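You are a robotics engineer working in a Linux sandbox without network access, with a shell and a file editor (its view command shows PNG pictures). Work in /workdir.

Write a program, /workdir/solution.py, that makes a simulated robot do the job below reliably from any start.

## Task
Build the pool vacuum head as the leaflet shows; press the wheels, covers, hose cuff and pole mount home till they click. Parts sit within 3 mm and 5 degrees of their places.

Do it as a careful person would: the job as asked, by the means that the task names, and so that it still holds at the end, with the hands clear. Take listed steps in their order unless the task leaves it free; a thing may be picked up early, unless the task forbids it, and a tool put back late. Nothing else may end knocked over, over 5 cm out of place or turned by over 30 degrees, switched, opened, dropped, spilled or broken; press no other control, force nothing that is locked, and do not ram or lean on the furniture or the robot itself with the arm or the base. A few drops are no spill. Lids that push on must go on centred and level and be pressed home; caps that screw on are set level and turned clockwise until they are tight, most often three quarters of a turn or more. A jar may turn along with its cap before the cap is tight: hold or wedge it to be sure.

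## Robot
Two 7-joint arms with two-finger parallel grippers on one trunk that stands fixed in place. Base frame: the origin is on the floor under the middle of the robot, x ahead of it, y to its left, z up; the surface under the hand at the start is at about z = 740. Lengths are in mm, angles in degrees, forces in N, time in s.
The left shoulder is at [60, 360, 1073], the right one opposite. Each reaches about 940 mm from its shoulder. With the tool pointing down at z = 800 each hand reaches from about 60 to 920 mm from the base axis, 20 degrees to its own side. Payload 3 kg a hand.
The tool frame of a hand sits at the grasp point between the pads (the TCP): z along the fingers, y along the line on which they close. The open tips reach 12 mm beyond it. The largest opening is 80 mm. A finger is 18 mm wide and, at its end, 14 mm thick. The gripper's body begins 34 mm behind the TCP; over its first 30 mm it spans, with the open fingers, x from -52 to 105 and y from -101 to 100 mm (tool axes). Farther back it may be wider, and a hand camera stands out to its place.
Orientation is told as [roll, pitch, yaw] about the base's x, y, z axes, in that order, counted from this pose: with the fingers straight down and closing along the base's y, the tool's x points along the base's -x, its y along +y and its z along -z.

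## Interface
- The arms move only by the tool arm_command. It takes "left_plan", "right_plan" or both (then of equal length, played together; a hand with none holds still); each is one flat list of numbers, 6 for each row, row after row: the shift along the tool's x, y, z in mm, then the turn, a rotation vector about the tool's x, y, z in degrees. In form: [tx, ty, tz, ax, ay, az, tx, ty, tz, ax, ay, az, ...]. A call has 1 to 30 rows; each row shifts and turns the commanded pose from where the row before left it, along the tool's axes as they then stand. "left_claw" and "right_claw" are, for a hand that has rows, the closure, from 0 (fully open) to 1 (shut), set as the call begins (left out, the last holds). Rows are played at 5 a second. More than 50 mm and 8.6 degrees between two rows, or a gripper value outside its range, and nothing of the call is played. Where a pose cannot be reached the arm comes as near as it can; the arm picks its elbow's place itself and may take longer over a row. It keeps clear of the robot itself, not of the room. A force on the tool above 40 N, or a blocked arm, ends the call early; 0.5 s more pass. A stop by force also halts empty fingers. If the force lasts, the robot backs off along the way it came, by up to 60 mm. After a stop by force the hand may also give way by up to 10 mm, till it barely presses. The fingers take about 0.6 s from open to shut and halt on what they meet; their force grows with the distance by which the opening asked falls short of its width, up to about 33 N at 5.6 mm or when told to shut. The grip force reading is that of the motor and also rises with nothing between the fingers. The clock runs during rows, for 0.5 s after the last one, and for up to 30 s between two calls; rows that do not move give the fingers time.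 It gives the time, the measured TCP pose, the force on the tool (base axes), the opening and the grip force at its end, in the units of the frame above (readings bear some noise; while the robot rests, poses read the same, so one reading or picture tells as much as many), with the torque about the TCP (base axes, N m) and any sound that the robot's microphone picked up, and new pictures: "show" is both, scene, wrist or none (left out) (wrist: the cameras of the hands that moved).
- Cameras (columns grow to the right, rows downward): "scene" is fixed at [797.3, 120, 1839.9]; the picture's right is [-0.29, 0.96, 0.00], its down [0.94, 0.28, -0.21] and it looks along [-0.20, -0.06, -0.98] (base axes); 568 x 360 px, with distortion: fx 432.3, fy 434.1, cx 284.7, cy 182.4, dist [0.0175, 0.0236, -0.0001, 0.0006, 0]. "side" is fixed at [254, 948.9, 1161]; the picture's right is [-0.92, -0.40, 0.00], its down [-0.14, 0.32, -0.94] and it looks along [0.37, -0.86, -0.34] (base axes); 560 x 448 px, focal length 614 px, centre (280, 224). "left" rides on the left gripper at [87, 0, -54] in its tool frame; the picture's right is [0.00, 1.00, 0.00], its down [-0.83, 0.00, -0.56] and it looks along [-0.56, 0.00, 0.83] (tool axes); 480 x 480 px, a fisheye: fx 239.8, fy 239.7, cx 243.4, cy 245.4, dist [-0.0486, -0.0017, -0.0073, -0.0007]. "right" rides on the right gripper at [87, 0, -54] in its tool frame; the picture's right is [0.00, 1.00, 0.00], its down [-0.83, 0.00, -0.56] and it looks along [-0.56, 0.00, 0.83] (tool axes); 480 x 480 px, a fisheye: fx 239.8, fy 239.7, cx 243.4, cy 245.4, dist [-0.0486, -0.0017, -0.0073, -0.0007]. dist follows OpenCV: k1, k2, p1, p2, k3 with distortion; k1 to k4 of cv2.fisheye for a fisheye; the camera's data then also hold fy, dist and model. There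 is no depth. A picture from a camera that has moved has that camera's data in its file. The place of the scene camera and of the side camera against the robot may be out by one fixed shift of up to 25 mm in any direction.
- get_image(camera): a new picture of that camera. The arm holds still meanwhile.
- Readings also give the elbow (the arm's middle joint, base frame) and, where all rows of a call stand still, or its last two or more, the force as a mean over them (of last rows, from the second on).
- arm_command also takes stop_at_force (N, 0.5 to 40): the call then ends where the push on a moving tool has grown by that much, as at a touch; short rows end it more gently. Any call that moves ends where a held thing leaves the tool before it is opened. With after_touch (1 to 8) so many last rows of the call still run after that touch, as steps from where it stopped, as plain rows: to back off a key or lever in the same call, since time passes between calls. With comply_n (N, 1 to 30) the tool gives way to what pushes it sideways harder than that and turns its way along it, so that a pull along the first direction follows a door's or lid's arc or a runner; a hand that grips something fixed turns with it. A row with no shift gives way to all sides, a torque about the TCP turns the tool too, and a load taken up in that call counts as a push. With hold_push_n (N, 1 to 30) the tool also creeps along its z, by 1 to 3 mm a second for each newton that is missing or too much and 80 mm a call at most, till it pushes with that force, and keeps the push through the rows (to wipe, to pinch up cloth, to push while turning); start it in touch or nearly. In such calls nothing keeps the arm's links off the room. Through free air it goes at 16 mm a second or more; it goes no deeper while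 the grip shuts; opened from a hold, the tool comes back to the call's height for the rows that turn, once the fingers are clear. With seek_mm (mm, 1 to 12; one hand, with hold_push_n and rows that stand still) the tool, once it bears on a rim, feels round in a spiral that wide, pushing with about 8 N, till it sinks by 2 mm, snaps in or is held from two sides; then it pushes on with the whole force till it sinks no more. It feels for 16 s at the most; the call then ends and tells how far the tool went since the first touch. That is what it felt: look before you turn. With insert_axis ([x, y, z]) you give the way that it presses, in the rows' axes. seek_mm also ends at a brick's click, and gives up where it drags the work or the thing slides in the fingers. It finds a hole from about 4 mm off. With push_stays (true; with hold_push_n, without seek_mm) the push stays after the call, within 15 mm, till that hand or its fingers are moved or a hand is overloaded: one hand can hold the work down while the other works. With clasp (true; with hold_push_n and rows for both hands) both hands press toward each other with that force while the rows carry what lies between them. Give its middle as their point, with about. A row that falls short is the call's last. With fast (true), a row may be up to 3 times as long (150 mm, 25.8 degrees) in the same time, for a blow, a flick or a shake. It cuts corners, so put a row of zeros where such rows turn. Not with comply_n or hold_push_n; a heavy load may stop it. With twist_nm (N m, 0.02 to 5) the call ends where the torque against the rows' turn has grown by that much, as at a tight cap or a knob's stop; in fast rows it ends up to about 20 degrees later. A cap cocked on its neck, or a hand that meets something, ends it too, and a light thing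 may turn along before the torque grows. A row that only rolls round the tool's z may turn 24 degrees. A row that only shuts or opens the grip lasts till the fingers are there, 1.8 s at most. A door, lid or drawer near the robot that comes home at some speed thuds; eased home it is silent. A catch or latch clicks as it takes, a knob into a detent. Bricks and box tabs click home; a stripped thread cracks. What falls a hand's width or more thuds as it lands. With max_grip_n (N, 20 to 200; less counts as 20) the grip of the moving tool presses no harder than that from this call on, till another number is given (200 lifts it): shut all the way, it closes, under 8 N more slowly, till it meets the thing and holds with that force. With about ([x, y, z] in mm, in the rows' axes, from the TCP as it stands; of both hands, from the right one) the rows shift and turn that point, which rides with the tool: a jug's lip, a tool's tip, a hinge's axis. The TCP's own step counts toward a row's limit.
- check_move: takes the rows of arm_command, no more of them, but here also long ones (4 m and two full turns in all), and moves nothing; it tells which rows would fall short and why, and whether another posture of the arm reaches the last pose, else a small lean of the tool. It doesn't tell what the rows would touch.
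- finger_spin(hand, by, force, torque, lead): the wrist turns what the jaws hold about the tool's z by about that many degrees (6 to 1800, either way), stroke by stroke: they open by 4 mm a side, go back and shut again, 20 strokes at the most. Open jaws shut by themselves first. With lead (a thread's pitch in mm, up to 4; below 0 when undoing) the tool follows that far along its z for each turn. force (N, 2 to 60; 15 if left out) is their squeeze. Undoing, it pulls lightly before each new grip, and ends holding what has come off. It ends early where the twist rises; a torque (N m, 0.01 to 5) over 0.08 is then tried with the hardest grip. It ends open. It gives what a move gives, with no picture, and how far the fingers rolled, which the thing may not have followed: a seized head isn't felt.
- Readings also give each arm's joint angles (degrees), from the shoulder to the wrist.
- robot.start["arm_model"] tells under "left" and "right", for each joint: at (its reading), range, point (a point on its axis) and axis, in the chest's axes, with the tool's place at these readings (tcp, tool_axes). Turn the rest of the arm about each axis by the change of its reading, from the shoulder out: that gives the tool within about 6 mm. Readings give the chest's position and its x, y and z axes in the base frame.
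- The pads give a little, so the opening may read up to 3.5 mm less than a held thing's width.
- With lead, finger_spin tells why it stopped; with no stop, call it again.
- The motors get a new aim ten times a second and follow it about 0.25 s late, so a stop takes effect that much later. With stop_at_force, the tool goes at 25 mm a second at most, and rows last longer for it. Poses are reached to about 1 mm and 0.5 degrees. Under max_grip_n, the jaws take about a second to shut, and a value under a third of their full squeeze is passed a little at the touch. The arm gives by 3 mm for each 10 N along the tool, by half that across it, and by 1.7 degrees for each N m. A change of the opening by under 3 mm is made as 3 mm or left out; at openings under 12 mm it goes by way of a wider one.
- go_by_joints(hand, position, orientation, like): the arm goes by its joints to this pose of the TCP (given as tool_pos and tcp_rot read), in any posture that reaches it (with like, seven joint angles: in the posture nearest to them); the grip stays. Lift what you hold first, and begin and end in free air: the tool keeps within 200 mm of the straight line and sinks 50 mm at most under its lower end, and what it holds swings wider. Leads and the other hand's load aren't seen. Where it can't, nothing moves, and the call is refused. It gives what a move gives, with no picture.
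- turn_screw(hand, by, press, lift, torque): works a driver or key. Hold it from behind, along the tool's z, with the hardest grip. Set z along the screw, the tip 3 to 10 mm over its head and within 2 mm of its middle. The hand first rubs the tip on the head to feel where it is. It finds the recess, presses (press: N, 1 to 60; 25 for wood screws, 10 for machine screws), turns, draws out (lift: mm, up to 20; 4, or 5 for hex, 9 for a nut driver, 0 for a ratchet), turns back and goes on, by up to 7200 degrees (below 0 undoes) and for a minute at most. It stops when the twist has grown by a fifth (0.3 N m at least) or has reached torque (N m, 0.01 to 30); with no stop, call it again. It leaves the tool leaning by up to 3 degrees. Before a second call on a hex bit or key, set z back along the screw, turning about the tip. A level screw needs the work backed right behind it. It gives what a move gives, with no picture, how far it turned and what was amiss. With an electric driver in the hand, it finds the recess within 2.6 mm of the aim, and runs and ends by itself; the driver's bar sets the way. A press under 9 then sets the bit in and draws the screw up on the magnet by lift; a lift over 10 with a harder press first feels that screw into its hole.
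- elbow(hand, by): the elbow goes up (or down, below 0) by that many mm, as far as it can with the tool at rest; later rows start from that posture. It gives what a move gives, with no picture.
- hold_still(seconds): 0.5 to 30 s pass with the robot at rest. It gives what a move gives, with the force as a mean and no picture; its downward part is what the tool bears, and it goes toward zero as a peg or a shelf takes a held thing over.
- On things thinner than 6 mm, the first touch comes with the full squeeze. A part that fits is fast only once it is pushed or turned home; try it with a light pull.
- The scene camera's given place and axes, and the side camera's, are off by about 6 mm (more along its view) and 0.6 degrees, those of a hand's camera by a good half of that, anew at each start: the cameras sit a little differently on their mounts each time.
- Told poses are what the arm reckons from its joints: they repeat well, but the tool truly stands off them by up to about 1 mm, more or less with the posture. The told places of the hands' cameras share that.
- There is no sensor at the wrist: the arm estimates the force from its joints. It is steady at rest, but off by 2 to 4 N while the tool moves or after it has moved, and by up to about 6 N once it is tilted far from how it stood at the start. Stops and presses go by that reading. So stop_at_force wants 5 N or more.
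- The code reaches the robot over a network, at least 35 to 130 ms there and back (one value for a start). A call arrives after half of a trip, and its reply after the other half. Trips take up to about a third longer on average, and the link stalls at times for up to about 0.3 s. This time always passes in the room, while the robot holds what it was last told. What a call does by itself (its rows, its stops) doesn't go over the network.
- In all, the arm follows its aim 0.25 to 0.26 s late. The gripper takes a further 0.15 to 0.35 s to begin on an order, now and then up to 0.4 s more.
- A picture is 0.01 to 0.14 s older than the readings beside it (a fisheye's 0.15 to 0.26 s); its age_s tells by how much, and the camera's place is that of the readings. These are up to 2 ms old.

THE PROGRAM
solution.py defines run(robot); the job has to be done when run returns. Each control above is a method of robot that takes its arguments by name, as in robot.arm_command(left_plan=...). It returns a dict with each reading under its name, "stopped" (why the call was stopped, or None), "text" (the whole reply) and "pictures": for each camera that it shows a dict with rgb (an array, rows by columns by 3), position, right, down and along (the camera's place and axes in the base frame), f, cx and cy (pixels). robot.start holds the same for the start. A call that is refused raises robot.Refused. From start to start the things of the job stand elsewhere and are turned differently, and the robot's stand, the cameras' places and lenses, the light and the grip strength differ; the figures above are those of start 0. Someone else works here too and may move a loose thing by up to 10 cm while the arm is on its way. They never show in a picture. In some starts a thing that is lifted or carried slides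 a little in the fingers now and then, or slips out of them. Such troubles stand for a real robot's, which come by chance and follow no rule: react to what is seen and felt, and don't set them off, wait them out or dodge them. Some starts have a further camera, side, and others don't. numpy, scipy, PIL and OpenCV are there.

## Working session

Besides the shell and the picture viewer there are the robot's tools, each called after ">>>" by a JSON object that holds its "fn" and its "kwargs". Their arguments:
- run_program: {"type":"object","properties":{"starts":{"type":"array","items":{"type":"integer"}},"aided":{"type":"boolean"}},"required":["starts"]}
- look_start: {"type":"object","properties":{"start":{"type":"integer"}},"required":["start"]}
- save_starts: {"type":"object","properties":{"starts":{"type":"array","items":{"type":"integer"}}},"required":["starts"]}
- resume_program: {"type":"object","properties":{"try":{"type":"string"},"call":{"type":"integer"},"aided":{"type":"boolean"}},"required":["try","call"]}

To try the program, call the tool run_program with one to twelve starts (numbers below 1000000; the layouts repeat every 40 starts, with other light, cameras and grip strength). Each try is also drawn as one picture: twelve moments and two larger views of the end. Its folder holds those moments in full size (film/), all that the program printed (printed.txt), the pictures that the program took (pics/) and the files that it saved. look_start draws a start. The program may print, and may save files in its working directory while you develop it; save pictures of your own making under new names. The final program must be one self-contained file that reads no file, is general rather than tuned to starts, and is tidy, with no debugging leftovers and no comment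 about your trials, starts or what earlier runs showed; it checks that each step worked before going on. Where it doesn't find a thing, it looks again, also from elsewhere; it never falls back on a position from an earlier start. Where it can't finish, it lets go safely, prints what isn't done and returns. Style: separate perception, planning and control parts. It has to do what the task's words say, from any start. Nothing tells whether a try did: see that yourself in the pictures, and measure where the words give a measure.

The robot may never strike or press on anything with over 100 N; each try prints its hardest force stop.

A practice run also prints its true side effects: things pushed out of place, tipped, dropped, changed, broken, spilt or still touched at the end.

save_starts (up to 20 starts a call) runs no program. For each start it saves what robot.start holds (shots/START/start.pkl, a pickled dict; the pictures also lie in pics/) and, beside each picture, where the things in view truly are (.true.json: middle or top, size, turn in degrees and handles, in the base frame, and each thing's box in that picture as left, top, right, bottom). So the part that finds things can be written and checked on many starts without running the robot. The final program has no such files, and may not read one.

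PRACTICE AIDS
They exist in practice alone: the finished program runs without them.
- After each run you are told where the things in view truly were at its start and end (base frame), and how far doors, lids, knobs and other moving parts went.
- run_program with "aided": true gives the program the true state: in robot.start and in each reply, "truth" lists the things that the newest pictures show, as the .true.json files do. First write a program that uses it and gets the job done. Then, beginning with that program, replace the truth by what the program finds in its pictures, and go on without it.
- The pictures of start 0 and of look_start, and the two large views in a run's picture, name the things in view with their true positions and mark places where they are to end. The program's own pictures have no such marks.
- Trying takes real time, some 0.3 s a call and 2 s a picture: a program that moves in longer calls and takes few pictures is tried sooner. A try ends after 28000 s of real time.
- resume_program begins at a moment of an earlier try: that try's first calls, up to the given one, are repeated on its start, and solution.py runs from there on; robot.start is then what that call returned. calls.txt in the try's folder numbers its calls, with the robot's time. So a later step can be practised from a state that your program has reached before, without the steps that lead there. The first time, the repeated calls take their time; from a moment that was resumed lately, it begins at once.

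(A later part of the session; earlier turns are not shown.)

```bash
cd /workdir/dev; cat src/50_control.py src/60_job.py
```

```text
# ======================================================================================
# Control
# ======================================================================================

class Setback(Exception):
    """A step did not go as planned. The job goes on from how things stand."""


@contextmanager
def noting_setbacks():
    try:
        yield
    except Setback as setback:
        print(f"Setback: {setback}.")


class Rig:
    """The robot's readings and moves, and what its hands hold."""

    STILL = [0.0] * 6

    def __init__(self, robot, scene):
        self.robot, self.scene, self.readings = robot, scene, robot.start
        self.arms = {hand: Arm(robot.start["arm_model"][hand], robot.start["chest position"]) for hand in OTHER}
        self.mounts = {hand: np.eye(4) for hand in OTHER}
        self.holds = {}
        self.clicks = 0

    def tool(self, hand):
        pose = shift(*self.readings[f"{hand}_tool_pos"])
        pose[:3, :3] = Rotation.from_euler("xyz", self.readings[f"{hand}_tcp_rot"], degrees=True).as_matrix()
        return pose @ TOOL_DOWN

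    def posture(self, hand):
        return np.array(self.readings[f"{hand}_joint angles"], float)

    def gap(self, hand):
        return self.readings[f"{hand}_finger_gap"]

    def boxes(self, hand):
        hold = self.holds.get(hand)
        return load_boxes(hold.thing.kind, hold.grasp.pose, self.gap(hand)) if hold else hand_boxes(self.gap(hand))

    def call(self, control, **arguments):
        """Runs a control, keeps track of the held parts and returns whether it ran to its end."""
        self.readings = control(**arguments)
        self.clicks += sum(line.startswith("heard") and ("snap" in line or "click" in line)
                           for line in self.readings["text"].splitlines())
        for hand, hold in list(self.holds.items()):
            hold.thing.pose = self.tool(hand) @ inv(hold.grasp.pose)
            if self.gap(hand) < 4:
                del self.holds[hand]
                hold.thing.state, hold.thing.pose[2, 3] = "lost", TABLE + 10
                raise Setback(f"the {hold.thing.kind.name} slipped out of the fingers")
        return not self.readings["stopped"]

    def glide(self, hand, *goals, pace=25.0, touch=12.0):
        """Moves in straight lines, pace mm a row, and returns False if it meets something."""
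        rows, here = [], self.tool(hand)
        for goal in goals:
            whole = pose_step(inv(here) @ goal)
            count = int(max(np.linalg.norm(whole[:3]) / pace, np.linalg.norm(whole[3:]) / 4)) + 1
            rows += [np.r_[apply(turn(whole[3:], -i / count), whole[:3]), whole[3:]] / count for i in range(count)]
            here = goal
        return all(self.call(self.robot.arm_command, stop_at_force=touch,
                             **{f"{hand}_plan": np.concatenate(rows[i:i + 30]).tolist()})
                   for i in range(0, len(rows), 30))

    def reach(self, hand, goal, **options):
        """A glide that has to arrive."""
        for _ in range(2):
            self.glide(hand, goal, **options)
            if max(gap_between(self.tool(hand), goal)) < 2.5:
                return
        raise Setback(f"the {hand} hand was held up on its way")

    @contextmanager
    def way_back(self, hand):
        """If the steps within are set back, the hand returns in a straight line to where they began."""
        start = self.tool(hand)
        try:
            yield
        except Setback:
            self.glide(hand, start, touch=20)
            raise

    def seek(self, hand):
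        """Feels round in a spiral, pressing straight down, till the held part sinks into an opening."""
        self.call(self.robot.arm_command, hold_push_n=9, seek_mm=4, insert_axis=(-self.tool(hand)[2, :3]).tolist(),
                  **{f"{hand}_plan": self.STILL * 3})

    def set_jaws(self, hand, gap):
        """Opens or shuts the fingers and waits till they stand still."""
        for _ in range(3):
            before = self.gap(hand)
            self.call(self.robot.arm_command, **{f"{hand}_plan": self.STILL * 3, f"{hand}_claw": 1 - gap / 80})
            gripping = gap == 0 and self.readings[f"{hand}_grasp_force"] > 15 and abs(self.gap(hand) - before) < 0.5
            if abs(self.gap(hand) - gap) < 3 or gripping:
                return

    def release(self, hand):
        self.set_jaws(hand, self.holds.pop(hand).grasp.gap)

    def look(self, *hands):
        """Views of these hands' cameras."""
        self.call(self.robot.arm_command, show="wrist", **{f"{hand}_plan": self.STILL for hand in hands})
        return [View(self.readings["pictures"][hand], self.mounts[hand],
                     [(own_hand_mesh(self.gap(hand)), self.tool(hand)),
                      (boxes_mesh(hand_boxes(self.gap(OTHER[hand]))), self.tool(OTHER[hand]))])
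                for hand in hands]

    def travel(self, hand, goal, toward=None):
        """Takes a hand through free air to a pose, in a posture from which it can go on toward another."""
        arm = self.arms[hand]
        like = None if toward is None else arm.posture(toward)[0]
        posture = arm.posture(goal, like)[0]
        if posture is None:
            raise Setback(f"the {hand} hand can't reach there")
        if OTHER[hand] not in self.holds:
            self.park(OTHER[hand])
        self.travel_to_posture(hand, posture)

    def park(self, hand):
        if np.abs(self.posture(hand) - self.arms[hand].parked).max() > 8:
            self.travel_to_posture(hand, self.arms[hand].parked)

    def travel_to_posture(self, hand, goal):
        arm, other = self.arms[hand], OTHER[hand]
        obstacles = Obstacles(self.scene.besides())
        for _ in range(3):
            if obstacles.distance(self.tool(hand), self.boxes(hand), BERTH) < 0.7 * BERTH:
                self.glide(hand, raised(self.tool(hand), 35))
        for _ in range(3):
            planner = PathPlanner(arm, self.boxes(hand), obstacles,
                                  self.arms[other], self.posture(other), self.boxes(other))
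            start = self.posture(hand)
            for path in itertools.islice(planner.paths(start, goal), 6):
                if all(self.go_by_joints(hand, posture) for posture in path):
                    return
                if np.abs(self.posture(hand) - start).max() > 1:
                    break
            else:
                break
        raise Setback(f"the {hand} arm found no free way")

    def go_by_joints(self, hand, posture):
        tool = self.arms[hand].forward(posture)[0][0]
        with warnings.catch_warnings(action="ignore"):
            angles = Rotation.from_matrix((tool @ TOOL_DOWN)[:3, :3]).as_euler("xyz", degrees=True)
        try:
            self.call(self.robot.go_by_joints, hand=hand, position=tool[:3, 3].tolist(),
                      orientation=angles.tolist(), like=posture.tolist())
        except self.robot.Refused:
            return False
        return max(gap_between(self.tool(hand), tool)) < 5


# ======================================================================================
# The job
# ======================================================================================

class Job:
    """Builds the vacuum head part by part, planning each step from how things stand."""

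    SURVEY = [(350, 120), (530, 120), (730, 120), (730, 420), (530, 450), (350, 450)]
    MOST_STEPS = 30      # for one part
    MOST_SEARCHES = 4    # of the whole bench, for one thing

    def __init__(self, robot):
        self.scene = Scene()
        self.rig = Rig(robot, self.scene)
        self.failed_picks = []
        self.headings = itertools.count(0, 137)

    def build(self):
        scene = self.scene
        if self.persist(self.take_stock, lambda: scene.among("loose")[2:], 3):
            for count in range(sum(len(kind.seats) for kind in LEAFLET_ORDER)):
                if not self.persist(self.advance, lambda: len(scene.among("seated")) > count, self.MOST_STEPS):
                    return

    def persist(self, step, done, most):
        """Repeats a step, whatever sets it back, till the aim is reached; tells whether it was."""
        for _ in range(most):
            with noting_setbacks():
                step()
            if done():
                return True
        return False

    def advance(self):
        """Does the next step that brings the leaflet's next part nearer to its seat."""
        if self.scene.body.state == "lost":
            return self.look_for(self.scene.body)
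        if not self.rig.holds:
            if self.scene.next_kind() is COVER:
                self.inspect_weights()
            return self.pick(self.scene.next_kind())
        (hand, hold), = self.rig.holds.items()
        planner = PartPlanner(self.rig.arms, self.scene, hold.thing)
        hold.tries -= 1
        if hold.tries >= 0:
            direct = planner.insertion(hand, hold.grasp)
            handover = planner.handover(hand, hold.grasp) if direct.cost > planner.HANDOVER else Choice()
            if direct.cost <= min(handover.cost, planner.DETOUR + 10):
                return self.insert(hand, direct)
            if handover.cost <= planner.DETOUR + 10:
                return self.hand_over(hand, handover, planner)
        return self.set_down(hand)

    def finish(self):
        """Lays down what is still held, clears the hands and says what is not done."""
        for hand in list(self.rig.holds):
            self.persist(lambda: self.set_down(hand), lambda: hand not in self.rig.holds, 3)
        for hand in OTHER:
            with noting_setbacks():
                self.rig.park(hand)
        missing = [f"{len(self.scene.free_seats(kind))} x {kind.name}"
                   for kind in LEAFLET_ORDER if self.scene.free_seats(kind)]
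        print("Not fitted: " + ", ".join(missing) + "." if missing else "The vacuum head is built.")

    # Looking

    def survey(self):
        """Views of the whole bench from above, for each hand."""
        views = {hand: [] for hand in OTHER}
        for hand in list(self.rig.holds) or OTHER:
            for x, y in self.SURVEY:
                self.rig.travel(hand, shift(x, y if hand == "left" else -y, TABLE + 310) @ TOOL_DOWN)
                views[hand] += self.rig.look(hand)
        return views

    def view_of(self, hand, target, height, heading):
        obstacles = Obstacles(self.scene.besides())
        tool = next(viewpoints(self.rig.arms[hand], self.rig.boxes(hand), obstacles, target, height, heading), None)
        if tool is None:
            raise Setback(f"the {hand} hand can't look there")
        self.rig.travel(hand, tool)
        return self.rig.look(hand)[0]

    def take_stock(self):
        """Finds the body and the leaflet, calibrates both cameras on the body, then finds the rest."""
        scene, views = self.scene, self.survey()
        scene.search(views["left"] + views["right"], families=("blue", "paper"))
        if scene.body.state == "lost":
            raise Setback("the body is not in sight")
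        for hand in ("right", "left"):
            views[hand] += self.calibrate(hand, views[hand])
            for view in views[hand]:
                view.pose = view.told @ self.rig.mounts[hand]
        views = views["left"] + views["right"]
        scene.follow(scene.body, views[-3:])
        scene.search(views)
        scene.search(views, thorough=True)

    def calibrate(self, hand, far_views):
        """Finds a camera's mount from close views of the body, in which the body has to lie still."""
        body = self.scene.body
        for _ in range(3):
            views = [self.view_of(hand, body.pose[:3, 3], 150, heading) for heading in (-95, 0, 95)]
            for used in (views + best_views(far_views, body.pose, 2), views):
                mount, misfit = camera_mount(used, body.pose)
                if misfit < 3:
                    self.rig.mounts[hand] = mount
                    return views
            body.state = "lost"
            self.look_for(body)
        raise Setback(f"the {hand} camera's views don't agree")

    def hand_for(self, place):
        """The hand to look at a place with: the one that is busy anyway, or else the nearer one."""
        return next(iter(self.rig.holds), "left" if place[1] > 0 else "right")

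    def look_for(self, thing):
        """Searches round a lost thing's last place from several sides, then the whole bench."""
        if thing.vain_searches == self.MOST_SEARCHES:
            raise Setback(f"a {thing.kind.name} is gone")
        views = []
        if thing.pose is not None:
            place = np.r_[np.clip(thing.pose[:2, 3], (300, -600), (850, 600)), TABLE]
            for height in (200, 150, 150):
                with suppress(Setback):
                    views.append(self.view_of(self.hand_for(place), place, height, next(self.headings) % 240 - 120))
                    self.scene.review(views[-1])
                if len(views) > 1:
                    self.scene.search(views, around(place, 200), thorough=True)
                if thing.state != "lost":
                    return
        views += sum(self.survey().values(), [])
        for other in self.scene.among("loose"):
            if other.kind.family == thing.kind.family and not self.scene.lies_on_body(other):
                other.state = "lost"
        self.scene.search(views)
        self.scene.search(views, thorough=True)
        if thing.state == "lost":
            thing.vain_searches += 1
            raise Setback(f"a {thing.kind.name} is nowhere to be seen")

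    def inspect_weights(self):
        """The weights merely lie in their pockets, so they are looked at again before they are covered."""
        scene, place = self.scene, self.scene.body.pose[:3, 3]
        views = [self.view_of(self.hand_for(place), place, 140, next(self.headings) % 90 - side) for side in (0, 90)]
        if not scene.follow(scene.body, views):
            raise Setback("the body is no longer where it was")
        for thing in scene.among("seated"):
            if thing.kind is WEIGHT and scene.share_seen(thing, views) > 0.8 and not scene.sits(thing, views):
                thing.state = "lost"

    def see_hold(self, hand, views, height=None):
        """Measures how the part sits in the hand; a grasp that can't be made out is given up."""
        hold = self.rig.holds[hand]
        if not hold.see(self.rig.tool(hand), views, height):
            hold.tries = 0
            raise Setback(f"the {hold.thing.kind.name} can't be made out in the fingers")

    # Steps

    def choose_part(self, kind):
        """The part of a kind to take next, and how; one that has fallen on the body goes first."""
        scene = self.scene
        for thing in scene.among("lost"):
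            if thing.kind is kind and thing.state == "lost":
                with noting_setbacks():
                    self.look_for(thing)
        plans = {thing: PartPlanner(self.rig.arms, scene, thing).pick(thing.pose, failed=self.failed_picks)
                 for thing in scene.among("loose") if thing.kind is kind}
        thing = min(plans, key=lambda one: plans[one].cost - 100 * scene.lies_on_body(one), default=None)
        if thing is None or plans[thing].cost == np.inf:
            for thing in plans:
                thing.state = "lost"
            raise Setback(f"no {kind.name} can be taken")
        return thing, plans[thing]

    def pick(self, kind):
        """Comes down on a part, correcting the aim from two pictures on the way, grips and lifts it."""
        rig, scene = self.rig, self.scene
        thing, choice = self.choose_part(kind)
        planned = thing.pose
        hand, grasp, tool, views = choice.hand, choice.grasp, choice.tool, []
        self.failed_picks.append((hand, tool))
        rig.travel(hand, gate_of(tool), tool)
        rig.set_jaws(hand, grasp.gap)
        with rig.way_back(hand):
            for distance in (30, 0):
                views += rig.look(hand)
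                if not (scene.follow(thing, views[-1:]) and scene.follow(thing, views, 2.0)):
                    scene.search(views[-1:], around(thing.pose[:3, 3], 150))
                    raise Setback(f"the {kind.name} is no longer where it was")
                scene.review(views[-1], but=thing)
                tool = kind.nearest_twin(thing.pose, planned) @ inv(planned) @ choice.tool
                planner = PartPlanner(rig.arms, scene, thing)
                if planner.reach_cost(hand, tool, gate_of(tool), grasp, -1.0) == np.inf:
                    raise Setback(f"the way to the {kind.name} is not free")
                rig.reach(hand, backed(tool, distance), pace=15 if distance else 3, touch=7)
            self.close_on(hand, thing, thing.pose, grasp)
        self.failed_picks.pop()
        rig.reach(hand, raised(rig.tool(hand), GATE), touch=20)

    def close_on(self, hand, thing, pose, grasp):
        """Shuts the fingers on a part seen at this pose; if they don't find its width, they open again."""
        rig = self.rig
        rig.set_jaws(hand, 0)
        if not (0.5 * grasp.width if grasp.rough else grasp.width - 4.2) < rig.gap(hand) < grasp.width + 3:
            rig.set_jaws(hand, grasp.gap)
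            raise Setback(f"the fingers missed the {thing.kind.name}")
        rig.holds[hand] = Hold.taken(thing, pose, rig.tool(hand), grasp, rig.gap(hand))
        thing.state = "held"

    def hand_over(self, giver, choice, planner):
        """Passes the part to the other hand in the air, which takes it by other faces."""
        rig, taker = self.rig, choice.hand
        hold, grasp = rig.holds[giver], Grasp(choice.tool, choice.grasp.width)
        place = planner.meeting_place(giver, hold.grasp, grasp)
        if place is None:
            hold.tries = 0
            raise Setback("there is no room for a handover")
        rig.travel(giver, place @ hold.grasp.pose)
        rig.travel(taker, backed(place @ grasp.pose, GATE), place @ grasp.pose)
        rig.set_jaws(taker, grasp.gap)
        with rig.way_back(taker):
            self.see_hold(giver, rig.look(giver))
            if room_between(hold.grasp, grasp) < 1:
                raise Setback(f"the {hold.thing.kind.name} has slid in the fingers")
            rig.reach(taker, backed(hold.thing.pose @ grasp.pose, 28), touch=7)
            seen = fit_edges(hold.thing.kind.mesh, hold.thing.pose, rig.look(giver, taker), [2.0] * 6, 10)
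            pose = hold.thing.kind.nearest_twin(seen.pose, hold.thing.pose)
            rig.reach(taker, pose @ grasp.pose, pace=4, touch=7)
            self.close_on(taker, hold.thing, pose, grasp)
            rig.release(giver)
            rig.reach(giver, backed(rig.tool(giver), GATE))

    def set_down(self, hand):
        """Lays the held part on bare table. How it comes to rest there has to be seen anew."""
        rig, thing = self.rig, self.rig.holds[hand].thing
        choice = PartPlanner(rig.arms, self.scene, thing).set_down(hand, rig.holds[hand].grasp)
        if choice.cost == np.inf:
            raise Setback(f"there is no room to lay the {thing.kind.name} down")
        rig.travel(hand, raised(choice.tool, GATE), choice.tool)
        self.scene.review(rig.look(hand)[0])
        if PartPlanner(rig.arms, self.scene, thing).crowding(choice.tool @ inv(choice.grasp.pose)):
            raise Setback("something lies in the way")
        rig.glide(hand, raised(choice.tool, 12), touch=7)
        rig.glide(hand, raised(choice.tool, -12), pace=1.5, touch=6)
        rig.release(hand)
        thing.state = "lost"
        rig.reach(hand, gate_of(rig.tool(hand)))

    def insert(self, hand, choice):
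        """Lines the part up over its seat, feels it in, presses it home, lets go and checks it."""
        rig, scene, hold = self.rig, self.scene, self.rig.holds[hand]
        kind, clicks = hold.thing.kind, rig.clicks

        def seat():
            return scene.body.pose @ kind.seats[choice.seat]

        def home():
            return kind.nearest_twin(seat(), hold.thing.pose) @ hold.grasp.pose

        def height():
            return hold.thing.pose[2, 3] - seat()[2, 3]

        rig.travel(hand, raised(choice.tool, GATE), choice.tool)
        with rig.way_back(hand):
            for above in (kind.rims[0] + 7, kind.rims[0] + 2.5):
                self.see_over_body(hand)
                planner = PartPlanner(rig.arms, scene, hold.thing)
                if planner.seat_cost(hand, home(), hold.grasp, -0.5) == np.inf:
                    raise Setback(f"the {kind.name} can't be brought to its seat as it is")
                rig.reach(hand, raised(home(), above), pace=12, touch=7)
            for attempt in range(4):
                rig.glide(hand, raised(home(), height()), raised(home(), -3), pace=1.0, touch=6)
                if attempt and height() > 0.6 * kind.rims[-1]:
                    rig.seek(hand)
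                if kind.clicks and height() < 0.6 * kind.rims[-1]:
                    self.press(hand, raised(rig.tool(hand), -height()), clicks)
                if rig.clicks > clicks or height() < (1.0 if kind.clicks else 2.0):
                    break
                rim = min(kind.rims, key=lambda rim: abs(rim - height()))
                error = height() - rim
                rig.glide(hand, raised(rig.tool(hand), max(-error, 0) + 3.5), pace=3)
                self.see_over_body(hand, hold.thing.pose[2, 3] - error if abs(error) < 3.5 else None)
            else:
                hold.tries = 0
                raise Setback(f"the {kind.name} would not go in")
        rig.release(hand)
        hold.thing.state, hold.thing.seat = "seated", choice.seat
        self.check_seated(hand, hold.thing, rig.clicks > clicks)

    def see_over_body(self, hand, height=None):
        """Measures the part in the hand and the body under it in one picture."""
        view, = self.rig.look(hand)
        self.see_hold(hand, [view], height)
        self.scene.follow(self.scene.body, [view], 4.0)
        self.scene.review(view, but=self.scene.body)
        if self.scene.body.state == "lost":
            raise Setback("the body is no longer where it was")

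    def press(self, hand, home, clicks):
        """Presses down, harder each time, till there are more clicks than these."""
        for force in (22, 31, 35):
            if self.rig.clicks == clicks:
                self.rig.glide(hand, raised(home, -22), pace=1.0, touch=force)

    def check_seated(self, hand, thing, clicked):
        """Lifts the open hand off a part. It has to be there, and if it didn't click, be seen to lie deep."""
        rig, scene = self.rig, self.scene
        views = [] if clicked else rig.look(hand)
        rig.reach(hand, raised(rig.tool(hand), GATE))
        views += rig.look(hand)
        scene.follow(scene.body, views[-1:], 4.0)
        if scene.is_missing(thing, views[-1]) if clicked else not scene.sits(thing, views):
            thing.state = "lost"
            raise Setback(f"the {thing.kind.name} is not in its seat")


def run(robot):
    job = Job(robot)
    job.build()
    job.finish()
```

```bash
cd /workdir/dev; cat tail.py chaos.py lib.py ed.py build.sh rep.sh show.sh; ls ../runs | tail -20
```

```text
# ---- development trace (not part of the final program) ----
import pickle, time, traceback
_run = run
_T = {'f': None, 'clock': 0, 'n': 0}
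def _p(*a):
    print(f"{_T['clock']:6.1f} #{_T['n']:<3}", *a, file=_T['f'], flush=True)
def _r(v, n=1): return ' '.join(f'{x:.{n}f}' for x in np.ravel(v))
def _e(kind, pose):
    tr = _T.get('truth') or []; tr = tr['things'] if isinstance(tr, dict) else tr
    c = [t for t in tr if t['name'] == {'weight': 'ballast weight', 'cover': 'weight cover'}.get(kind.name, kind.name)]
    if not c or not kind.seats: return ''
    t = min(c, key=lambda t: np.linalg.norm(pose[:3, 3] - t['centre']))
    return f" err {_r(pose[:3, 3] - t['centre'], 0)} tilt {t.get('tilt')}"
class _Tap:
    def __init__(s, robot):
        s._r = robot; s.start = robot.start; s.Refused = robot.Refused; s.log = open('log.pkl', 'wb')
        pickle.dump(('start', {}, {k: v for k, v in robot.start.items() if k != 'pictures'}), s.log)
    def __getattr__(s, name):
        def f(**k):
            job = _T['job']; state = dict(things=[(t.kind.name, t.state, None if t.pose is None else t.pose.copy(), t.seat) for t in job.scene.things], mounts=dict(job.rig.mounts), holds={h: (o.grasp.pose, o.anchor) for h, o in job.rig.holds.items()})
            try: r = getattr(s._r, name)(**k)
            except s.Refused as e:
                _p('REFUSED', name, str(e)[:200]); pickle.dump((name, k, str(e)), s.log); raise
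            _T['n'] += 1; _T['clock'] = r['clock']
            c = dict(r); c['pictures'] = {h: dict(p, rgb=cv2.imencode('.png', p['rgb'])[1]) for h, p in r['pictures'].items()}
            pickle.dump((name, k, c, state), s.log); s.log.flush()
            if r.get('truth'): _T['truth'] = r['truth']
            extra = [l for l in r['text'].split('\n') if not l.startswith(('left', 'right', 'chest', 'clock', 'stopped', 'picture'))]
            if r['stopped'] and 'as was asked' not in r['stopped']: extra.append(r['stopped'])
            if extra: _p('   text', name, extra)
            return r
        return f
def _wrap(cls, name, before=None, after=None):
    old = getattr(cls, name) if cls else globals()[name]
    def f(*a, **k):
        b = before(*a, **k) if before else None
        r = old(*a, **k)
        if after: after(r, b, *a, **k)
        return r
    setattr(cls, name, f) if cls else globals().__setitem__(name, f)
def _trace():
    _wrap(Job, '__init__', lambda s, r: _T.__setitem__('job', s))
    _wrap(Rig, 'seek', None, lambda r, b, s, h: _p('   seek', s.readings['stopped'], 'part in body', _r((inv(s.scene.body.pose) @ s.holds[h].thing.pose)[:3, 3])))
    _wrap(Job, 'pick', lambda s, k: _p('PICK', k.name))
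    _wrap(Job, 'insert', lambda s, h, c: _p('INSERT', h, 'seat', c.seat, f'cost {c.cost:.1f} lean {lean_of(c.tool):.0f}'))
    _wrap(Job, 'hand_over', lambda s, h, c, p: _p('HANDOVER', h, f'cost {c.cost:.1f}'))
    _wrap(Job, 'set_down', lambda s, h: _p('SETDOWN', h))
    _wrap(Job, 'look_for', lambda s, t: _p('LOOKFOR', t.kind.name))
    _wrap(Job, 'close_on', None, lambda r, b, s, h, t, P, g: _p('   closed', h, _r(s.rig.tool(h)[:3, 3]), 'ROUGH' * g.rough, f'w {g.width:.0f} lean {lean_of(s.rig.tool(h)):.0f} gap', s.rig.gap(h), 'off', _r(pose_step(inv(g.pose) @ s.rig.holds[h].anchor))))
    _wrap(Setback, '__init__', lambda s, m: _p('SETBACK', m))
    _wrap(None, 'camera_mount', None, lambda r, b, v, p: _p('   mount', len(v), _r(pose_step(r[0]), 2), f'misfit {r[1]:.1f}'))
    _wrap(None, 'find', None, lambda r, b, k, v, kn, a, t: _p('   find', k[0].name, len(k), 'thorough' * t, [f'{o.kind.name} {_r(o.pose[:3, 3], 0)} up {_r(o.pose[2, :3])} q{o.quality:.2f}{_e(o.kind, o.pose)}' for o in r]))
    _wrap(None, 'sight_lying', None, lambda r, *a: _T.__setitem__('q', r.quality))
    _wrap(Scene, 'follow', lambda s, t, *a: t.pose, lambda r, b, s, t, v, *a: _p('   follow', t.kind.name, len(v), r, f"q{_T['q']:.2f}", _r(t.pose[:3, 3]), 'd', _r((t.pose - b)[:3, 3]), f'{gap_between(b, t.pose)[1]:.1f}deg', _e(t.kind, t.pose)))
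    _wrap(None, 'fit_edges', None, lambda r, *a: _T.setdefault('s', []).append(r.support))
    _wrap(Hold, 'see', lambda s, *a: (_T.__setitem__('s', []), s.anchor)[1], lambda r, b, s, *a: _p('   hold', r, _r(pose_step(inv(b) @ s.grasp.pose)), 'SLID' * (b is not s.anchor), 'sup', _r(_T['s'][::2], 2)))
    _wrap(None, 'sight', None, lambda r, *a: _T.__setitem__('sight', r))
    _wrap(Scene, 'sits', None, lambda r, b, s, t, v: _p('   sits', r, f"q{_T['sight'].quality:.2f}", _r(pose_step(inv(s.body.pose @ t.kind.seats[t.seat]) @ _T['sight'].pose))))
    _wrap(None, 'colour_match', None, lambda r, *a: _T.__setitem__('cm', r))
    _wrap(Scene, 'is_missing', None, lambda r, b, s, t, v: (r or t.state == 'seated') and _p('   missing', t.kind.name, t.state, r, _r(_T['cm'], 2)))
    def glided(r, b, s, h, *g, **k):
        if not r or k.get('pace', 25) < 2:
            hold = s.holds.get(h); hs = ''
            if hold: hs = 'part in body ' + _r((inv(s.scene.body.pose) @ hold.thing.pose)[:3, 3])
            _p('   glide', h, 'ran' if r else 'STOP', k, 'to goal', _r((g[-1] - s.tool(h))[:3, 3]), hs)
    _wrap(Rig, 'glide', None, glided)
def run(robot):
    global print
    _T['f'] = open('trace.txt', 'w'); _pr = print; print = lambda *a, **k: None if str(a[0]).startswith('Setback') else _pr(*a, **k); _trace(); t = time.process_time()
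    try: _run(_Tap(robot))
    except Exception: _p(traceback.format_exc()); raise
    finally: _p('END cpu', round(time.process_time() - t))

# ---- development stress test: lets parts fall on purpose ----
_insert = Job.insert
_drops = {}
def _chaos_insert(s, hand, choice):
    rng = _T.setdefault('rng', np.random.default_rng(int(abs(s.scene.body.pose[0, 3]) * 1000)))
    thing = s.rig.holds[hand].thing
    if _drops.get(thing, 0) < (1 if len(thing.kind.seats) > 2 else 2) and rng.random() < 0.85:
        _drops[thing] = _drops.get(thing, 0) + 1
        at = choice.tool[:3, 3] + [*rng.normal(0, 22, 2), GATE + rng.uniform(0, 30)]
        tool = turn(np.r_[rng.normal(0, 8, 2), rng.normal(0, 20)]) @ choice.tool; tool[:3, 3] = at
        s.rig.travel(hand, tool); s.rig.release(hand, 25)
        thing.state, thing.pose[2, 3] = 'lost', TABLE + 10
        raise Setback('CHAOS drop of ' + thing.kind.name)
    return _insert(s, hand, choice)
Job.insert = _chaos_insert
def _chaos_build(s):
    if not s.persist(s.take_stock, lambda: s.scene.among('loose')[2:], 3): return
    for count in range(12):
        if not s.persist(s.advance, lambda: len(s.scene.among('seated')) > count, 16):
            kind = next(k for k in LEAFLET_ORDER if s.scene.free_seats(k)); _p('CHAOS GIVE UP', kind.name); print('GIVE UP', kind.name)
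            if s.rig.holds: return
            t = next(t for t in s.scene.among('lost', 'loose') if t.kind is kind); t.seat = s.scene.free_seats(kind)[0]; t.state = 'seated'
Job.build = _chaos_build
import glob,pickle,json,time,sys,os
src=''.join(open(f).read() for f in sorted(glob.glob('/workdir/dev/src/*.py')))
open('/tmp/_sol.py','w').write(src)
exec(compile(src,'/tmp/_sol.py','exec'))
from PIL import Image
def survey_of(n): return pickle.load(open(f'/workdir/runs/008_start{n}/survey.pkl','rb'))
def truth_of(n):
    out={}
    for f in glob.glob(f'/workdir/shots/{n%40}/pics/*.true.json'):
        d=json.load(open(f)); d=d['things'] if isinstance(d,dict) and 'things' in d else d
        for t in d: out[(t['name'],tuple(t['centre']))]=t
    return list(out.values())
def sheet(ims,cols,path='/workdir/out/m.png'):
    h=max(i.shape[0] for i in ims); w=max(i.shape[1] for i in ims)
    rows=(len(ims)+cols-1)//cols; S=np.zeros((rows*h,cols*w,3),np.uint8)
    for k,i in enumerate(ims):
        if i.ndim==2: i=np.dstack([i]*3)
        S[k//cols*h:k//cols*h+i.shape[0],k%cols*w:k%cols*w+i.shape[1]]=i
    Image.fromarray(S).save(path)
def draw(im,view,mesh,pose,col=(255,0,0),k=1):
    s=EdgeScan(view,mesh,pose,1)
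    for p in s.pixels:
        cv2.circle(im,(int(round(((p[0]+.5)*k-.5)*8)),int(round(((p[1]+.5)*k-.5)*8))),2,col,-1,cv2.LINE_AA,3)
MT={'left':step_pose(np.array([-0.91,-3.57,-7.94,-0.27,0.34,0.21])),'right':step_pose(np.array([1.6,1.68,2.8,-0.03,-0.19,0.1]))}
def tool_of(r,h): 
    T=shift(*r[h+'_tool_pos']); T[:3,:3]=Rotation.from_euler('xyz',r[h+'_tcp_rot'],degrees=True).as_matrix()@TOOL_DOWN[:3,:3]; return T
def view_of(h,r,mount=np.eye(4)): return View(r['pictures'][h],mount,[(own_hand_mesh(r[h+'_finger_gap']),tool_of(r,h))])
def paint(v):
    cols={'blue':(0,0,255),'yellow':(255,255,0),'brown':(160,80,0),'white':(255,255,255),'grey':(0,200,0),'black':(255,0,0)}
    return np.clip(sum(v.colours[c][...,None]*np.array(cols[c]) for c in cols),0,255).astype(np.uint8)
STARTS=[4, 6, 20, 22, 29, 36, 37, 39, 0, 17, 11,3]
NAMES={'vacuum head body':BODY,'ballast weight':WEIGHT,'wheel':WHEEL,'weight cover':COVER,'hose cuff':CUFF,'pole mount':POLE_MOUNT,'wheel holder':HOLDER,'leaflet':LEAFLET}
def true_pose(t):
    k=NAMES[t['name']]; c=t['centre']; R=turn(Z,t['yaw'])
    if k in (BODY,HOLDER,LEAFLET): return shift(c[0],c[1],740)@R
    if k is CUFF: return shift(*c)@R@turn(Y,94)
    if k is POLE_MOUNT: return shift(*c)@R@turn(X,89)
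    return shift(*c)@R
def err_of(thing,truth):
    c=[t for t in truth if NAMES[t['name']] is thing.kind]
    if not c: return None
    t=min(c,key=lambda t:np.linalg.norm(true_pose(t)[:3,3]-thing.pose[:3,3])); P=true_pose(t)
    Q=thing.kind.nearest_twin(thing.pose,P)
    return np.round(Q[:3,3]-P[:3,3],1), round(gap_between(P,Q)[1],1), t.get('tilt')
def log_of(folder):
    out=[]; f=open(f'/workdir/runs/{folder}/log.pkl','rb')
    while True:
        try: e=pickle.load(f)
        except Exception: break
        if isinstance(e[2],str): continue
        out.append(e)
    return out
def reply_of(log,n):
    r=dict(log[n][2]); r['pictures']={h:dict(p,rgb=cv2.imdecode(p['rgb'],1)) for h,p in r['pictures'].items()}; return r
def zoom(view,rgb,point,half=70,k=4):
    c=np.rint(view.project(np.asarray(point,float))).astype(int); x0,y0=np.clip(c-half,0,480-2*half)
    return cv2.resize(rgb,None,fx=k,fy=k,interpolation=cv2.INTER_CUBIC),(slice(y0*k,(y0+2*half)*k),slice(x0*k,(x0+2*half)*k))
KIND={k.name:k for k in LEAFLET_ORDER+[BODY,HOLDER,LEAFLET]}
class Run:
    def __init__(s,folder):
        s.log=log_of(folder); p=f'/workdir/runs/{folder}/states.pkl'
        s.states=pickle.load(open(p,'rb')) if os.path.exists(p) else {n-1:e[3] for n,e in enumerate(s.log) if len(e)>3}
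        s.mounts=s.states[max(s.states)]['mounts']
    def scene(s,n):
        sc=Scene()
        for t,(k,st,P,seat) in zip(sc.things,s.states[n]['things']): t.state,t.pose,t.seat=st,P,seat
        return sc
    def reply(s,n): return reply_of(s.log,n)
    def view(s,n,h=None):
        r=s.reply(n); h=h or next(iter(r['pictures'])); o=OTHER[h]
        v=View(r['pictures'][h],s.mounts[h],[(own_hand_mesh(r[h+'_finger_gap']),tool_of(r,h)),(boxes_mesh(hand_boxes(r[o+'_finger_gap'])),tool_of(r,o))])
        v.rgb=r['pictures'][h]['rgb']; v.hand=h; v.tool=tool_of(r,h); return v
    def looks(s): return [n for n,e in enumerate(s.log) if n and e[2]['pictures'] and n in s.states]
    def crop(s,n,point,things=(),half=70,k=4,h=None):
        v=s.view(n,h); im,sl=zoom(v,v.rgb,point,half,k)
        for mesh,P in things: draw(im,v,mesh,P,k=k)
        return im[sl]
def sub(path, old, new, count=1):
    s=open(path).read(); assert s.count(old)>=1, (path, old); open(path,'w').write(s.replace(old,new,count))
def between(path, a, b, new):
    s=open(path).read(); i=s.index(a); j=s.index(b,i) if b else len(s); open(path,'w').write(s[:i]+new+s[j:])
G,M,C,F,P,K,J=[f'/workdir/dev/src/{n}.py' for n in ('10_geometry','20_models','30_camera','32_find','40_planning','50_control','60_job')]
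#!/bin/sh
cd /workdir/dev; cat src/*.py > /tmp/final.py
if [ "$1" = final ]; then cp /tmp/final.py ../solution.py; elif [ "$1" = chaos ]; then cat /tmp/final.py tail.py chaos.py > ../solution.py; else cat /tmp/final.py tail.py > ../solution.py; fi
cd ..; python -c "import solution" && wc -l solution.py; rm -rf __pycache__
#!/bin/sh
for d in /workdir/runs/$1_start*; do echo "=== $(basename $d): $(tail -n 3 $d/printed.txt | grep -E 'built|Not fitted')"; grep -E "SETBACK|END|SETDOWN|ROUGH|Traceback|REFUSED|seek " $d/trace.txt | cut -c8-100 | sed 's/SETBACK //; s/ out of the fingers//; s/ where it was//; s/ part in body.*//' | awk '{k=$0; sub(/^ *#[0-9]+ +/,"",k); if(k==p){c++}else{if(p!="")printf "%s%s; ", f, (c>1?" x" c:""); f=$0;p=k;c=1}} END{print f}' | tr -s ' '; done
#!/bin/sh
# show.sh folder from to
awk -v a=$2 -v b=$3 '{n=substr($2,2)+0} n>=a && n<=b' /workdir/runs/$1/trace.txt | cut -c8-${4:-190} | uniq
011_start2
012_start2
013_start20
013_start39
013_start46
013_start5
013_start7
013_start9
014_start48
014_start50
014_start52
014_start53
014_start54
014_start55
015_start48
015_start53
015_start55
015_start58
015_start61
015_start63
```

```bash
cd /workdir/runs; for s in 48 55 58 61 63 53; do echo "== $s"; n=$(grep -n "PICK pole" 015_start$s/trace.txt | head -1 | cut -d: -f1); tail -n +$n 015_start$s/trace.txt | grep -E "INSERT|hold|seek|glide|snap|SETBACK|closed|follow body|HANDOVER" | cut -c8-170 | head -42; done
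```

```text
== 48
#360    closed left 779.7 140.8 755.9  w 28 lean 17 gap 26.6 off 0.1 -0.0 -0.2 -0.0 -0.3 0.0
#361 HANDOVER left cost 7.6
#366    hold True 0.1 -0.1 1.2 0.6 -0.2 0.0  sup 0.57 0.57
#371    closed right 459.9 103.6 863.7  w 28 lean 53 gap 27.0 off 0.7 0.0 0.1 0.0 -0.1 0.3
#373 INSERT right seat 0 cost 0.5 lean 0
#376    hold True 1.1 -0.2 0.4 0.1 0.2 0.3  sup 0.59 0.60
#376    follow body 1 True q0.74 609.5 -0.8 739.9 d -0.5 -0.4 -0.5 0.1deg 
#378    hold True 0.9 -0.2 0.2 0.0 0.1 0.4  sup 0.57 0.58
#378    follow body 1 True q0.69 609.8 -0.6 740.1 d 0.3 0.2 0.1 0.1deg 
#380    glide right STOP {'pace': 1.0, 'touch': 6} to goal -0.7 -0.2 -12.8 part in body -0.1 45.0 72.8
#382    hold True 2.0 -0.2 -0.1 0.0 -0.3 0.0 SLID sup 0.56 0.52
#382    follow body 1 True q0.64 609.5 -0.4 740.1 d -0.3 0.2 0.1 0.0deg 
#383    glide right STOP {'pace': 1.0, 'touch': 6} to goal -0.5 0.2 -11.9 part in body 0.3 44.3 71.9
#384    seek None part in body -1.8 47.5 70.2
#386    hold True -1.9 -0.1 1.4 -0.0 3.7 0.7 SLID sup 0.48 0.49
#386    follow body 1 True q0.67 607.3 -2.5 740.2 d -2.3 -2.1 0.1 0.2deg 
#387    glide right STOP {'pace': 1.0, 'touch': 6} to goal 0.3 0.2 -12.5 part in body 0.2 43.7 72.5
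#388    seek None part in body -1.4 45.8 70.6
#390    hold True 0.9 -0.5 -1.1 0.1 10.5 2.8 SLID sup 0.32 0.43 0.44 0.37 0.40 0.40 0.29 0.60 0.39 0.37 0.37 0.24 0.44
#390    follow body 1 True q0.67 601.3 -2.3 740.1 d -6.0 0.3 -0.1 0.1deg 
#391    glide right STOP {'pace': 1.0, 'touch': 6} to goal -0.2 0.7 -12.2 part in body 1.1 44.1 72.2
#392    seek stopped in row 3 (right hand): it sank and bears again, or is held from two sides; the commanded pose is now the measured one part in body 1.4 46.0 64
#393    text arm_command ['heard: snap']
#393    glide right STOP {'pace': 1.0, 'touch': 22} to goal -1.1 -1.2 -22.3 part in body 0.2 47.4 63.3
#396    follow body 1 True q0.66 602.8 -2.5 740.0 d 1.5 -0.2 -0.0 0.1deg 
== 55
#342    closed left 816.7 461.9 753.5  w 28 lean 1 gap 26.4 off 0.1 -0.0 1.0 0.0 -0.1 -0.0
#343 HANDOVER left cost 7.8
#349    hold True 0.1 0.1 0.6 0.6 0.3 0.3  sup 0.65 0.65
#354    closed right 620.2 -134.3 866.8  w 28 lean 45 gap 27.0 off 0.2 -0.0 -0.5 0.0 0.2 -0.2
#356 INSERT right seat 0 cost 0.6 lean 0
#360    hold True 0.8 -0.2 -0.0 -0.4 -0.2 0.2  sup 0.55 0.55
#360    follow body 1 True q0.71 512.6 75.5 740.3 d 0.1 0.0 -0.1 0.1deg 
#362    hold True 0.7 -0.1 0.1 -0.4 -0.2 0.5  sup 0.51 0.45
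#362    follow body 1 True q0.65 512.7 75.5 740.3 d 0.1 -0.0 0.0 0.1deg 
#364    glide right STOP {'pace': 1.0, 'touch': 6} to goal -0.8 -0.5 -13.0 part in body -0.5 43.2 73.0
#366    hold True 1.2 -0.1 -0.5 -0.2 -2.4 1.2 SLID sup 0.47 0.47
#366    follow body 1 True q0.63 512.7 75.5 740.2 d 0.0 0.1 -0.0 0.1deg 
#367    glide right STOP {'pace': 1.0, 'touch': 6} to goal 0.7 -0.3 -11.9 part in body 0.6 44.0 71.9
#368    seek None part in body -0.6 43.9 70.0
#370    hold True 0.6 -0.4 0.8 -0.2 -0.4 1.5 SLID sup 0.42 0.43 0.34 0.43 0.39 0.43 0.25 0.43 0.34 0.39 0.38 0.20 0.28
#370    follow body 1 True q0.60 514.3 76.5 740.1 d 1.6 1.0 -0.1 0.3deg 
#371    glide right STOP {'pace': 1.0, 'touch': 6} to goal -0.0 0.0 -10.8 part in body 0.0 44.2 70.8
#372    seek None part in body -2.5 43.7 70.6
#374    hold True -0.6 -0.1 1.4 0.2 4.6 0.5 SLID sup 0.44 0.45 0.37 0.39 0.40 0.45 0.28 0.55 0.34 0.42 0.43 0.20 0.28
#374    follow body 1 True q0.59 516.9 77.2 740.4 d 2.5 0.8 0.3 0.6deg 
#375    glide right STOP {'pace': 1.0, 'touch': 6} to goal -0.2 -1.1 -12.6 part in body 0.5 42.8 72.6
#376    seek stopped in row 3 (right hand): it sank and bears again, or is held from two sides; the commanded pose is now the measured one part in body 2.7 44.5 65
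#377    text arm_command ['heard: snap']
#377    glide right STOP {'pace': 1.0, 'touch': 22} to goal 0.2 0.0 -22.8 part in body 2.8 44.3 63.8
#380    follow body 1 True q0.60 514.4 78.1 740.0 d -2.5 0.8 -0.5 0.2deg 
== 58
#343    closed left 851.6 141.7 757.7  w 28 lean 30 gap 26.7 off 0.0 0.0 -0.8 0.0 0.1 0.0
#350    glide left STOP {'pace': 1.5, 'touch': 6} to goal 0.5 0.5 -12.2 part in body 228.9 157.2 14.1
#355    follow body 1 True q0.65 588.9 -1.6 739.9 d 1.9 -0.3 -0.2 0.4deg 
#357    follow body 1 True q0.72 589.4 -1.8 739.7 d 0.6 -0.2 -0.2 0.0deg 
#366    closed left 360.7 -158.8 754.3  w 28 lean 0 gap 26.2 off 0.2 0.0 0.4 -0.1 0.2 -0.0
#367 HANDOVER left cost 7.6
#372    hold True -0.1 -0.1 0.4 0.4 0.2 0.1  sup 0.63 0.63
#377    closed right 380.3 106.0 866.4  w 28 lean 45 gap 26.9 off 1.0 -0.0 0.1 0.0 0.4 -0.2
#379 INSERT right seat 0 cost 0.5 lean 0
#383    hold True 0.1 0.1 -0.2 0.3 -0.8 -0.8  sup 0.58 0.57
#383    follow body 1 True q0.74 588.3 -1.7 740.0 d -1.2 0.1 0.3 0.1deg 
#385    hold True 0.2 0.2 0.2 0.2 -0.6 -0.4  sup 0.60 0.60
#385    follow body 1 True q0.67 588.3 -1.5 740.2 d 0.0 0.2 0.2 0.0deg 
#387    glide right STOP {'pace': 1.0, 'touch': 6} to goal 0.2 0.3 -13.0 part in body 0.6 44.5 73.0
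#389    hold True 0.3 0.1 -0.4 0.2 -0.8 -0.5 SLID sup 0.57 0.52
#389    follow body 1 True q0.69 588.3 -1.6 740.1 d 0.1 -0.1 -0.1 0.2deg 
#390    glide right STOP {'pace': 1.0, 'touch': 6} to goal -0.3 0.1 -12.2 part in body -0.5 44.2 72.2
#391    seek stopped in row 3 (right hand): it sank and bears again, or is held from two sides; the commanded pose is now the measured one part in body 3.2 44.2 64
#392    text arm_command ['heard: snap']
#392    glide right STOP {'pace': 1.0, 'touch': 22} to goal -1.1 0.2 -22.0 part in body 2.3 44.2 63.0
#395    follow body 1 True q0.66 586.7 -1.2 740.0 d -1.6 0.4 -0.1 0.4deg 
== 61
#361    closed left 618.2 380.9 754.1  w 28 lean 1 gap 26.5 off 0.3 -0.0 0.6 0.3 -0.2 -0.0
#362 HANDOVER left cost 7.7
#367    hold True -0.4 -0.4 0.8 -1.0 -0.0 -0.3  sup 0.59 0.59
#372    closed right 539.9 106.2 865.5  w 28 lean 45 gap 26.8 off 0.4 0.0 0.6 0.0 -0.0 0.1
#374 INSERT right seat 0 cost 0.5 lean 0
#377    hold True 0.3 0.0 0.6 -0.2 -0.1 0.7  sup 0.65 0.65
#377    follow body 1 True q0.80 670.9 22.3 740.1 d -0.2 -0.1 -0.3 0.1deg 
#379    hold True 0.4 -0.3 0.4 -0.2 0.0 0.4  sup 0.61 0.62
#379    follow body 1 True q0.76 670.9 22.1 740.1 d 0.0 -0.2 0.0 0.1deg 
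#381    glide right STOP {'pace': 1.0, 'touch': 6} to goal -0.3 0.1 -5.0 part in body 0.0 43.6 65.0
#382    text arm_command ['heard: snap']
#382    glide right STOP {'pace': 1.0, 'touch': 22} to goal -1.0 -0.7 -22.6 part in body 0.7 42.4 63.6
#385    follow body 1 True q0.77 672.1 22.9 740.1 d 1.2 0.8 -0.0 0.1deg 
== 63
#477    closed left 783.5 398.6 753.8  w 28 lean 1 gap 26.1 off -0.3 -0.0 0.6 0.2 0.2 0.0
#478 HANDOVER left cost 8.9
#485    hold True -0.1 -0.2 0.4 -0.3 0.1 -0.1  sup 0.55 0.54
#490    closed right 540.3 -132.8 867.8  w 28 lean 52 gap 26.9 off 0.2 0.0 0.3 0.0 0.3 0.1
#492 INSERT right seat 0 cost 1.2 lean 15
#498    hold True -0.8 0.2 0.6 0.5 -0.1 0.6  sup 0.65 0.65
#498    follow body 1 True q0.80 647.9 125.0 740.3 d -0.2 -0.2 -0.0 0.1deg 
#500    hold True -0.8 -0.1 0.6 0.5 0.1 0.5  sup 0.58 0.43
#500    follow body 1 True q0.79 648.1 125.0 740.5 d 0.2 -0.0 0.2 0.1deg 
#502    glide right STOP {'pace': 1.0, 'touch': 6} to goal 0.1 0.6 -12.6 part in body 0.7 43.7 72.6
#504    hold True -0.5 0.1 0.4 0.1 -0.6 -0.0 SLID sup 0.57 0.59
#504    follow body 1 True q0.65 647.8 125.1 740.5 d -0.4 0.1 0.1 0.1deg 
#505    glide right STOP {'pace': 1.0, 'touch': 6} to goal -0.0 0.1 -12.4 part in body -0.2 43.8 72.4
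#506    seek None part in body -1.5 44.0 70.1
#508    hold True -0.8 -0.2 1.9 0.6 2.9 2.8 SLID sup 0.58 0.57
#508    follow body 1 True q0.67 651.0 125.8 740.5 d 3.3 0.7 -0.0 0.7deg 
#509    glide right STOP {'pace': 1.0, 'touch': 6} to goal -0.6 0.6 -12.2 part in body 0.7 44.5 72.2
#510    seek None part in body -1.5 41.8 70.9
#512    hold True 0.2 0.0 0.9 0.2 3.7 2.4 SLID sup 0.55 0.44
#512    follow body 1 True q0.66 655.5 124.3 740.5 d 4.5 -1.5 0.0 1.0deg 
#513    glide right STOP {'pace': 1.0, 'touch': 6} to goal 0.9 -1.7 -12.6 part in body -1.5 42.9 72.6
#514    seek stopped in row 3 (right hand): it sank and bears again, or is held from two sides; the commanded pose is now the measured one part in body 0.5 39.3 66
#515    glide right STOP {'pace': 1.0, 'touch': 22} to goal -1.1 -0.2 -24.2 part in body 0.1 40.6 65.2
#516    glide right STOP {'pace': 1.0, 'touch': 31} to goal -1.2 -0.1 -24.8 part in body 0.5 40.5 65.8
#517    glide right STOP {'pace': 1.0, 'touch': 35} to goal -3.6 -0.7 -23.8 part in body -0.2 43.2 64.8
#519    hold True 0.4 0.2 -0.3 -0.3 2.8 4.2  sup 0.54 0.55
#519    follow body 1 True q0.56 662.6 122.0 740.3 d 7.0 -2.2 -0.2 1.5deg 
#519 SETBACK the pole mount would not go in
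#522    follow body 1 True q0.67 663.8 122.8 739.5 d 1.3 0.7 -0.9 0.2deg 
#524    glide right STOP {'pace': 1.5, 'touch': 6} to goal -0.8 -0.8 -13.3 part in body 115.8 -206.3 51.7
#529    follow body 1 True q0.72 663.3 121.0 739.8 d -0.6 -1.7 0.3 0.1deg 
#534    follow body 1 True q0.72 662.7 121.1 740.3 d -0.5 0.1 0.5 0.1deg 
#539    closed left 458.8 1.7 834.7  w 28 lean 0 gap 26.1 off 0.2 0.0 0.5 0.0 -0.1 0.1
#540 INSERT left seat 0 cost 0.4 lean 0
#542    hold True 0.6 0.1 0.5 -0.4 -0.4 -10.6  sup 0.60 0.63
#542    follow body 1 True q0.73 662.1 122.0 740.1 d -0.6 0.9 -0.2 0.4deg 
#544    hold True 0.2 0.2 0.7 -0.1 -1.3 -3.1  sup 0.50 0.51
#544    follow body 1 True q0.66 662.5 121.0 740.5 d 0.3 -1.0 0.4 0.5deg 
#546    glide left STOP {'pace': 1.0, 'touch': 6} to goal -0.7 0.3 -12.7 part in body 0.4 44.7 72.7
#548    hold True 0.9 -0.0 0.0 -0.2 -0.5 -6.2 SLID sup 0.53 0.48
#548    follow body 1 True q0.64 662.6 121.3 740.2 d 0.2 0.3 -0.3 0.1deg 
#549    glide left STOP {'pace': 1.0, 'touch': 6} to goal 0.3 0.2 -12.2 part in body 0.2 43.7 72.2
== 53
#367    closed left 713.7 481.5 753.1  w 28 lean 1 gap 26.4 off -0.1 0.0 1.2 -0.2 0.2 -0.0
#368 SETBACK the pole mount slipped out of the fingers
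#380    closed left 713.5 473.8 754.7  w 28 lean 1 gap 26.4 off -0.7 -0.0 -0.3 -0.0 -0.1 0.0
#381 HANDOVER left cost 7.9
#386    hold True -3.6 -0.3 0.6 -0.6 0.2 -0.1  sup 0.60 0.60
#391    closed right 619.8 -133.4 861.8  w 28 lean 45 gap 26.8 off -0.8 -0.0 -0.4 0.0 -0.0 0.4
#393 INSERT right seat 0 cost 0.7 lean 0
#397    hold True 0.2 -0.3 0.5 -0.3 0.1 1.0  sup 0.55 0.55
#397    follow body 1 True q0.69 476.6 98.4 739.9 d 0.3 -0.2 -0.2 0.1deg 
#399    hold True 0.4 -0.2 0.6 -0.3 0.2 0.8  sup 0.50 0.44
#399    follow body 1 True q0.63 476.4 98.6 740.2 d -0.2 0.2 0.4 0.1deg 
#401    glide right STOP {'pace': 1.0, 'touch': 6} to goal -0.5 0.2 -12.4 part in body -0.0 43.2 72.4
#403    hold True 0.3 -0.2 0.2 -0.3 0.1 1.3 SLID sup 0.52 0.46
#403    follow body 1 True q0.64 476.3 98.6 740.1 d -0.2 0.0 -0.1 0.1deg 
#404 SETBACK the pole mount slipped out of the fingers
#408    follow body 1 True q0.55 476.6 98.9 739.9 d 0.4 0.3 -0.2 0.1deg 
#410    follow body 1 True q0.50 476.5 98.9 740.1 d -0.1 -0.0 0.2 0.2deg 
#414 SETBACK the pole mount is no longer where it was
#418    follow body 1 True q0.49 476.7 98.6 740.0 d 0.1 -0.3 -0.2 0.1deg 
#420    follow body 1 True q0.60 476.9 98.6 739.9 d 0.2 0.0 -0.1 0.1deg 
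#423    follow body 1 True q0.62 476.7 99.1 740.0 d -0.1 0.5 0.1 0.0deg 
#425    follow body 1 True q0.61 476.9 99.1 740.3 d 0.1 0.0 0.3 0.1deg 
#426    glide left STOP {'pace': 3, 'touch': 7} to goal 0.8 -1.3 -5.5 
#427    glide left STOP {'pace': 3, 'touch': 7} to goal 1.5 -1.3 -2.2 
#427 SETBACK the left hand was held up on its way
#432    follow body 1 True q0.64 476.8 98.7 740.2 d -0.1 -0.5 -0.1 0.2deg 
#434 SETBACK the pole mount is no longer where it was
#438    follow body 1 True q0.56 476.7 98.9 740.0 d -0.1 0.2 -0.2 0.2deg 
#440    follow body 1 True q0.49 476.8 98.4 740.1 d 0.0 -0.5 0.1 0.2deg 
#443 SETBACK the pole mount is no longer where it was
#450 SETBACK the left arm found no free way
#450 SETBACK the left arm found no free way
#450 SETBACK the left arm found no free way
#453 SETBACK the pole mount is no longer where it was
#487 SETBACK the right arm found no free way
#487 SETBACK the right arm found no free way
#491 SETBACK the pole mount is no longer where it was
#496    follow body 1 True q0.42 477.2 97.7 740.0 d 0.4 -0.7 -0.1 0.4deg 
#497 SETBACK the right arm found no free way
#497 SETBACK the right arm found no free way
#497 SETBACK the right arm found no free way
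#497 SETBACK the right arm found no free way
```

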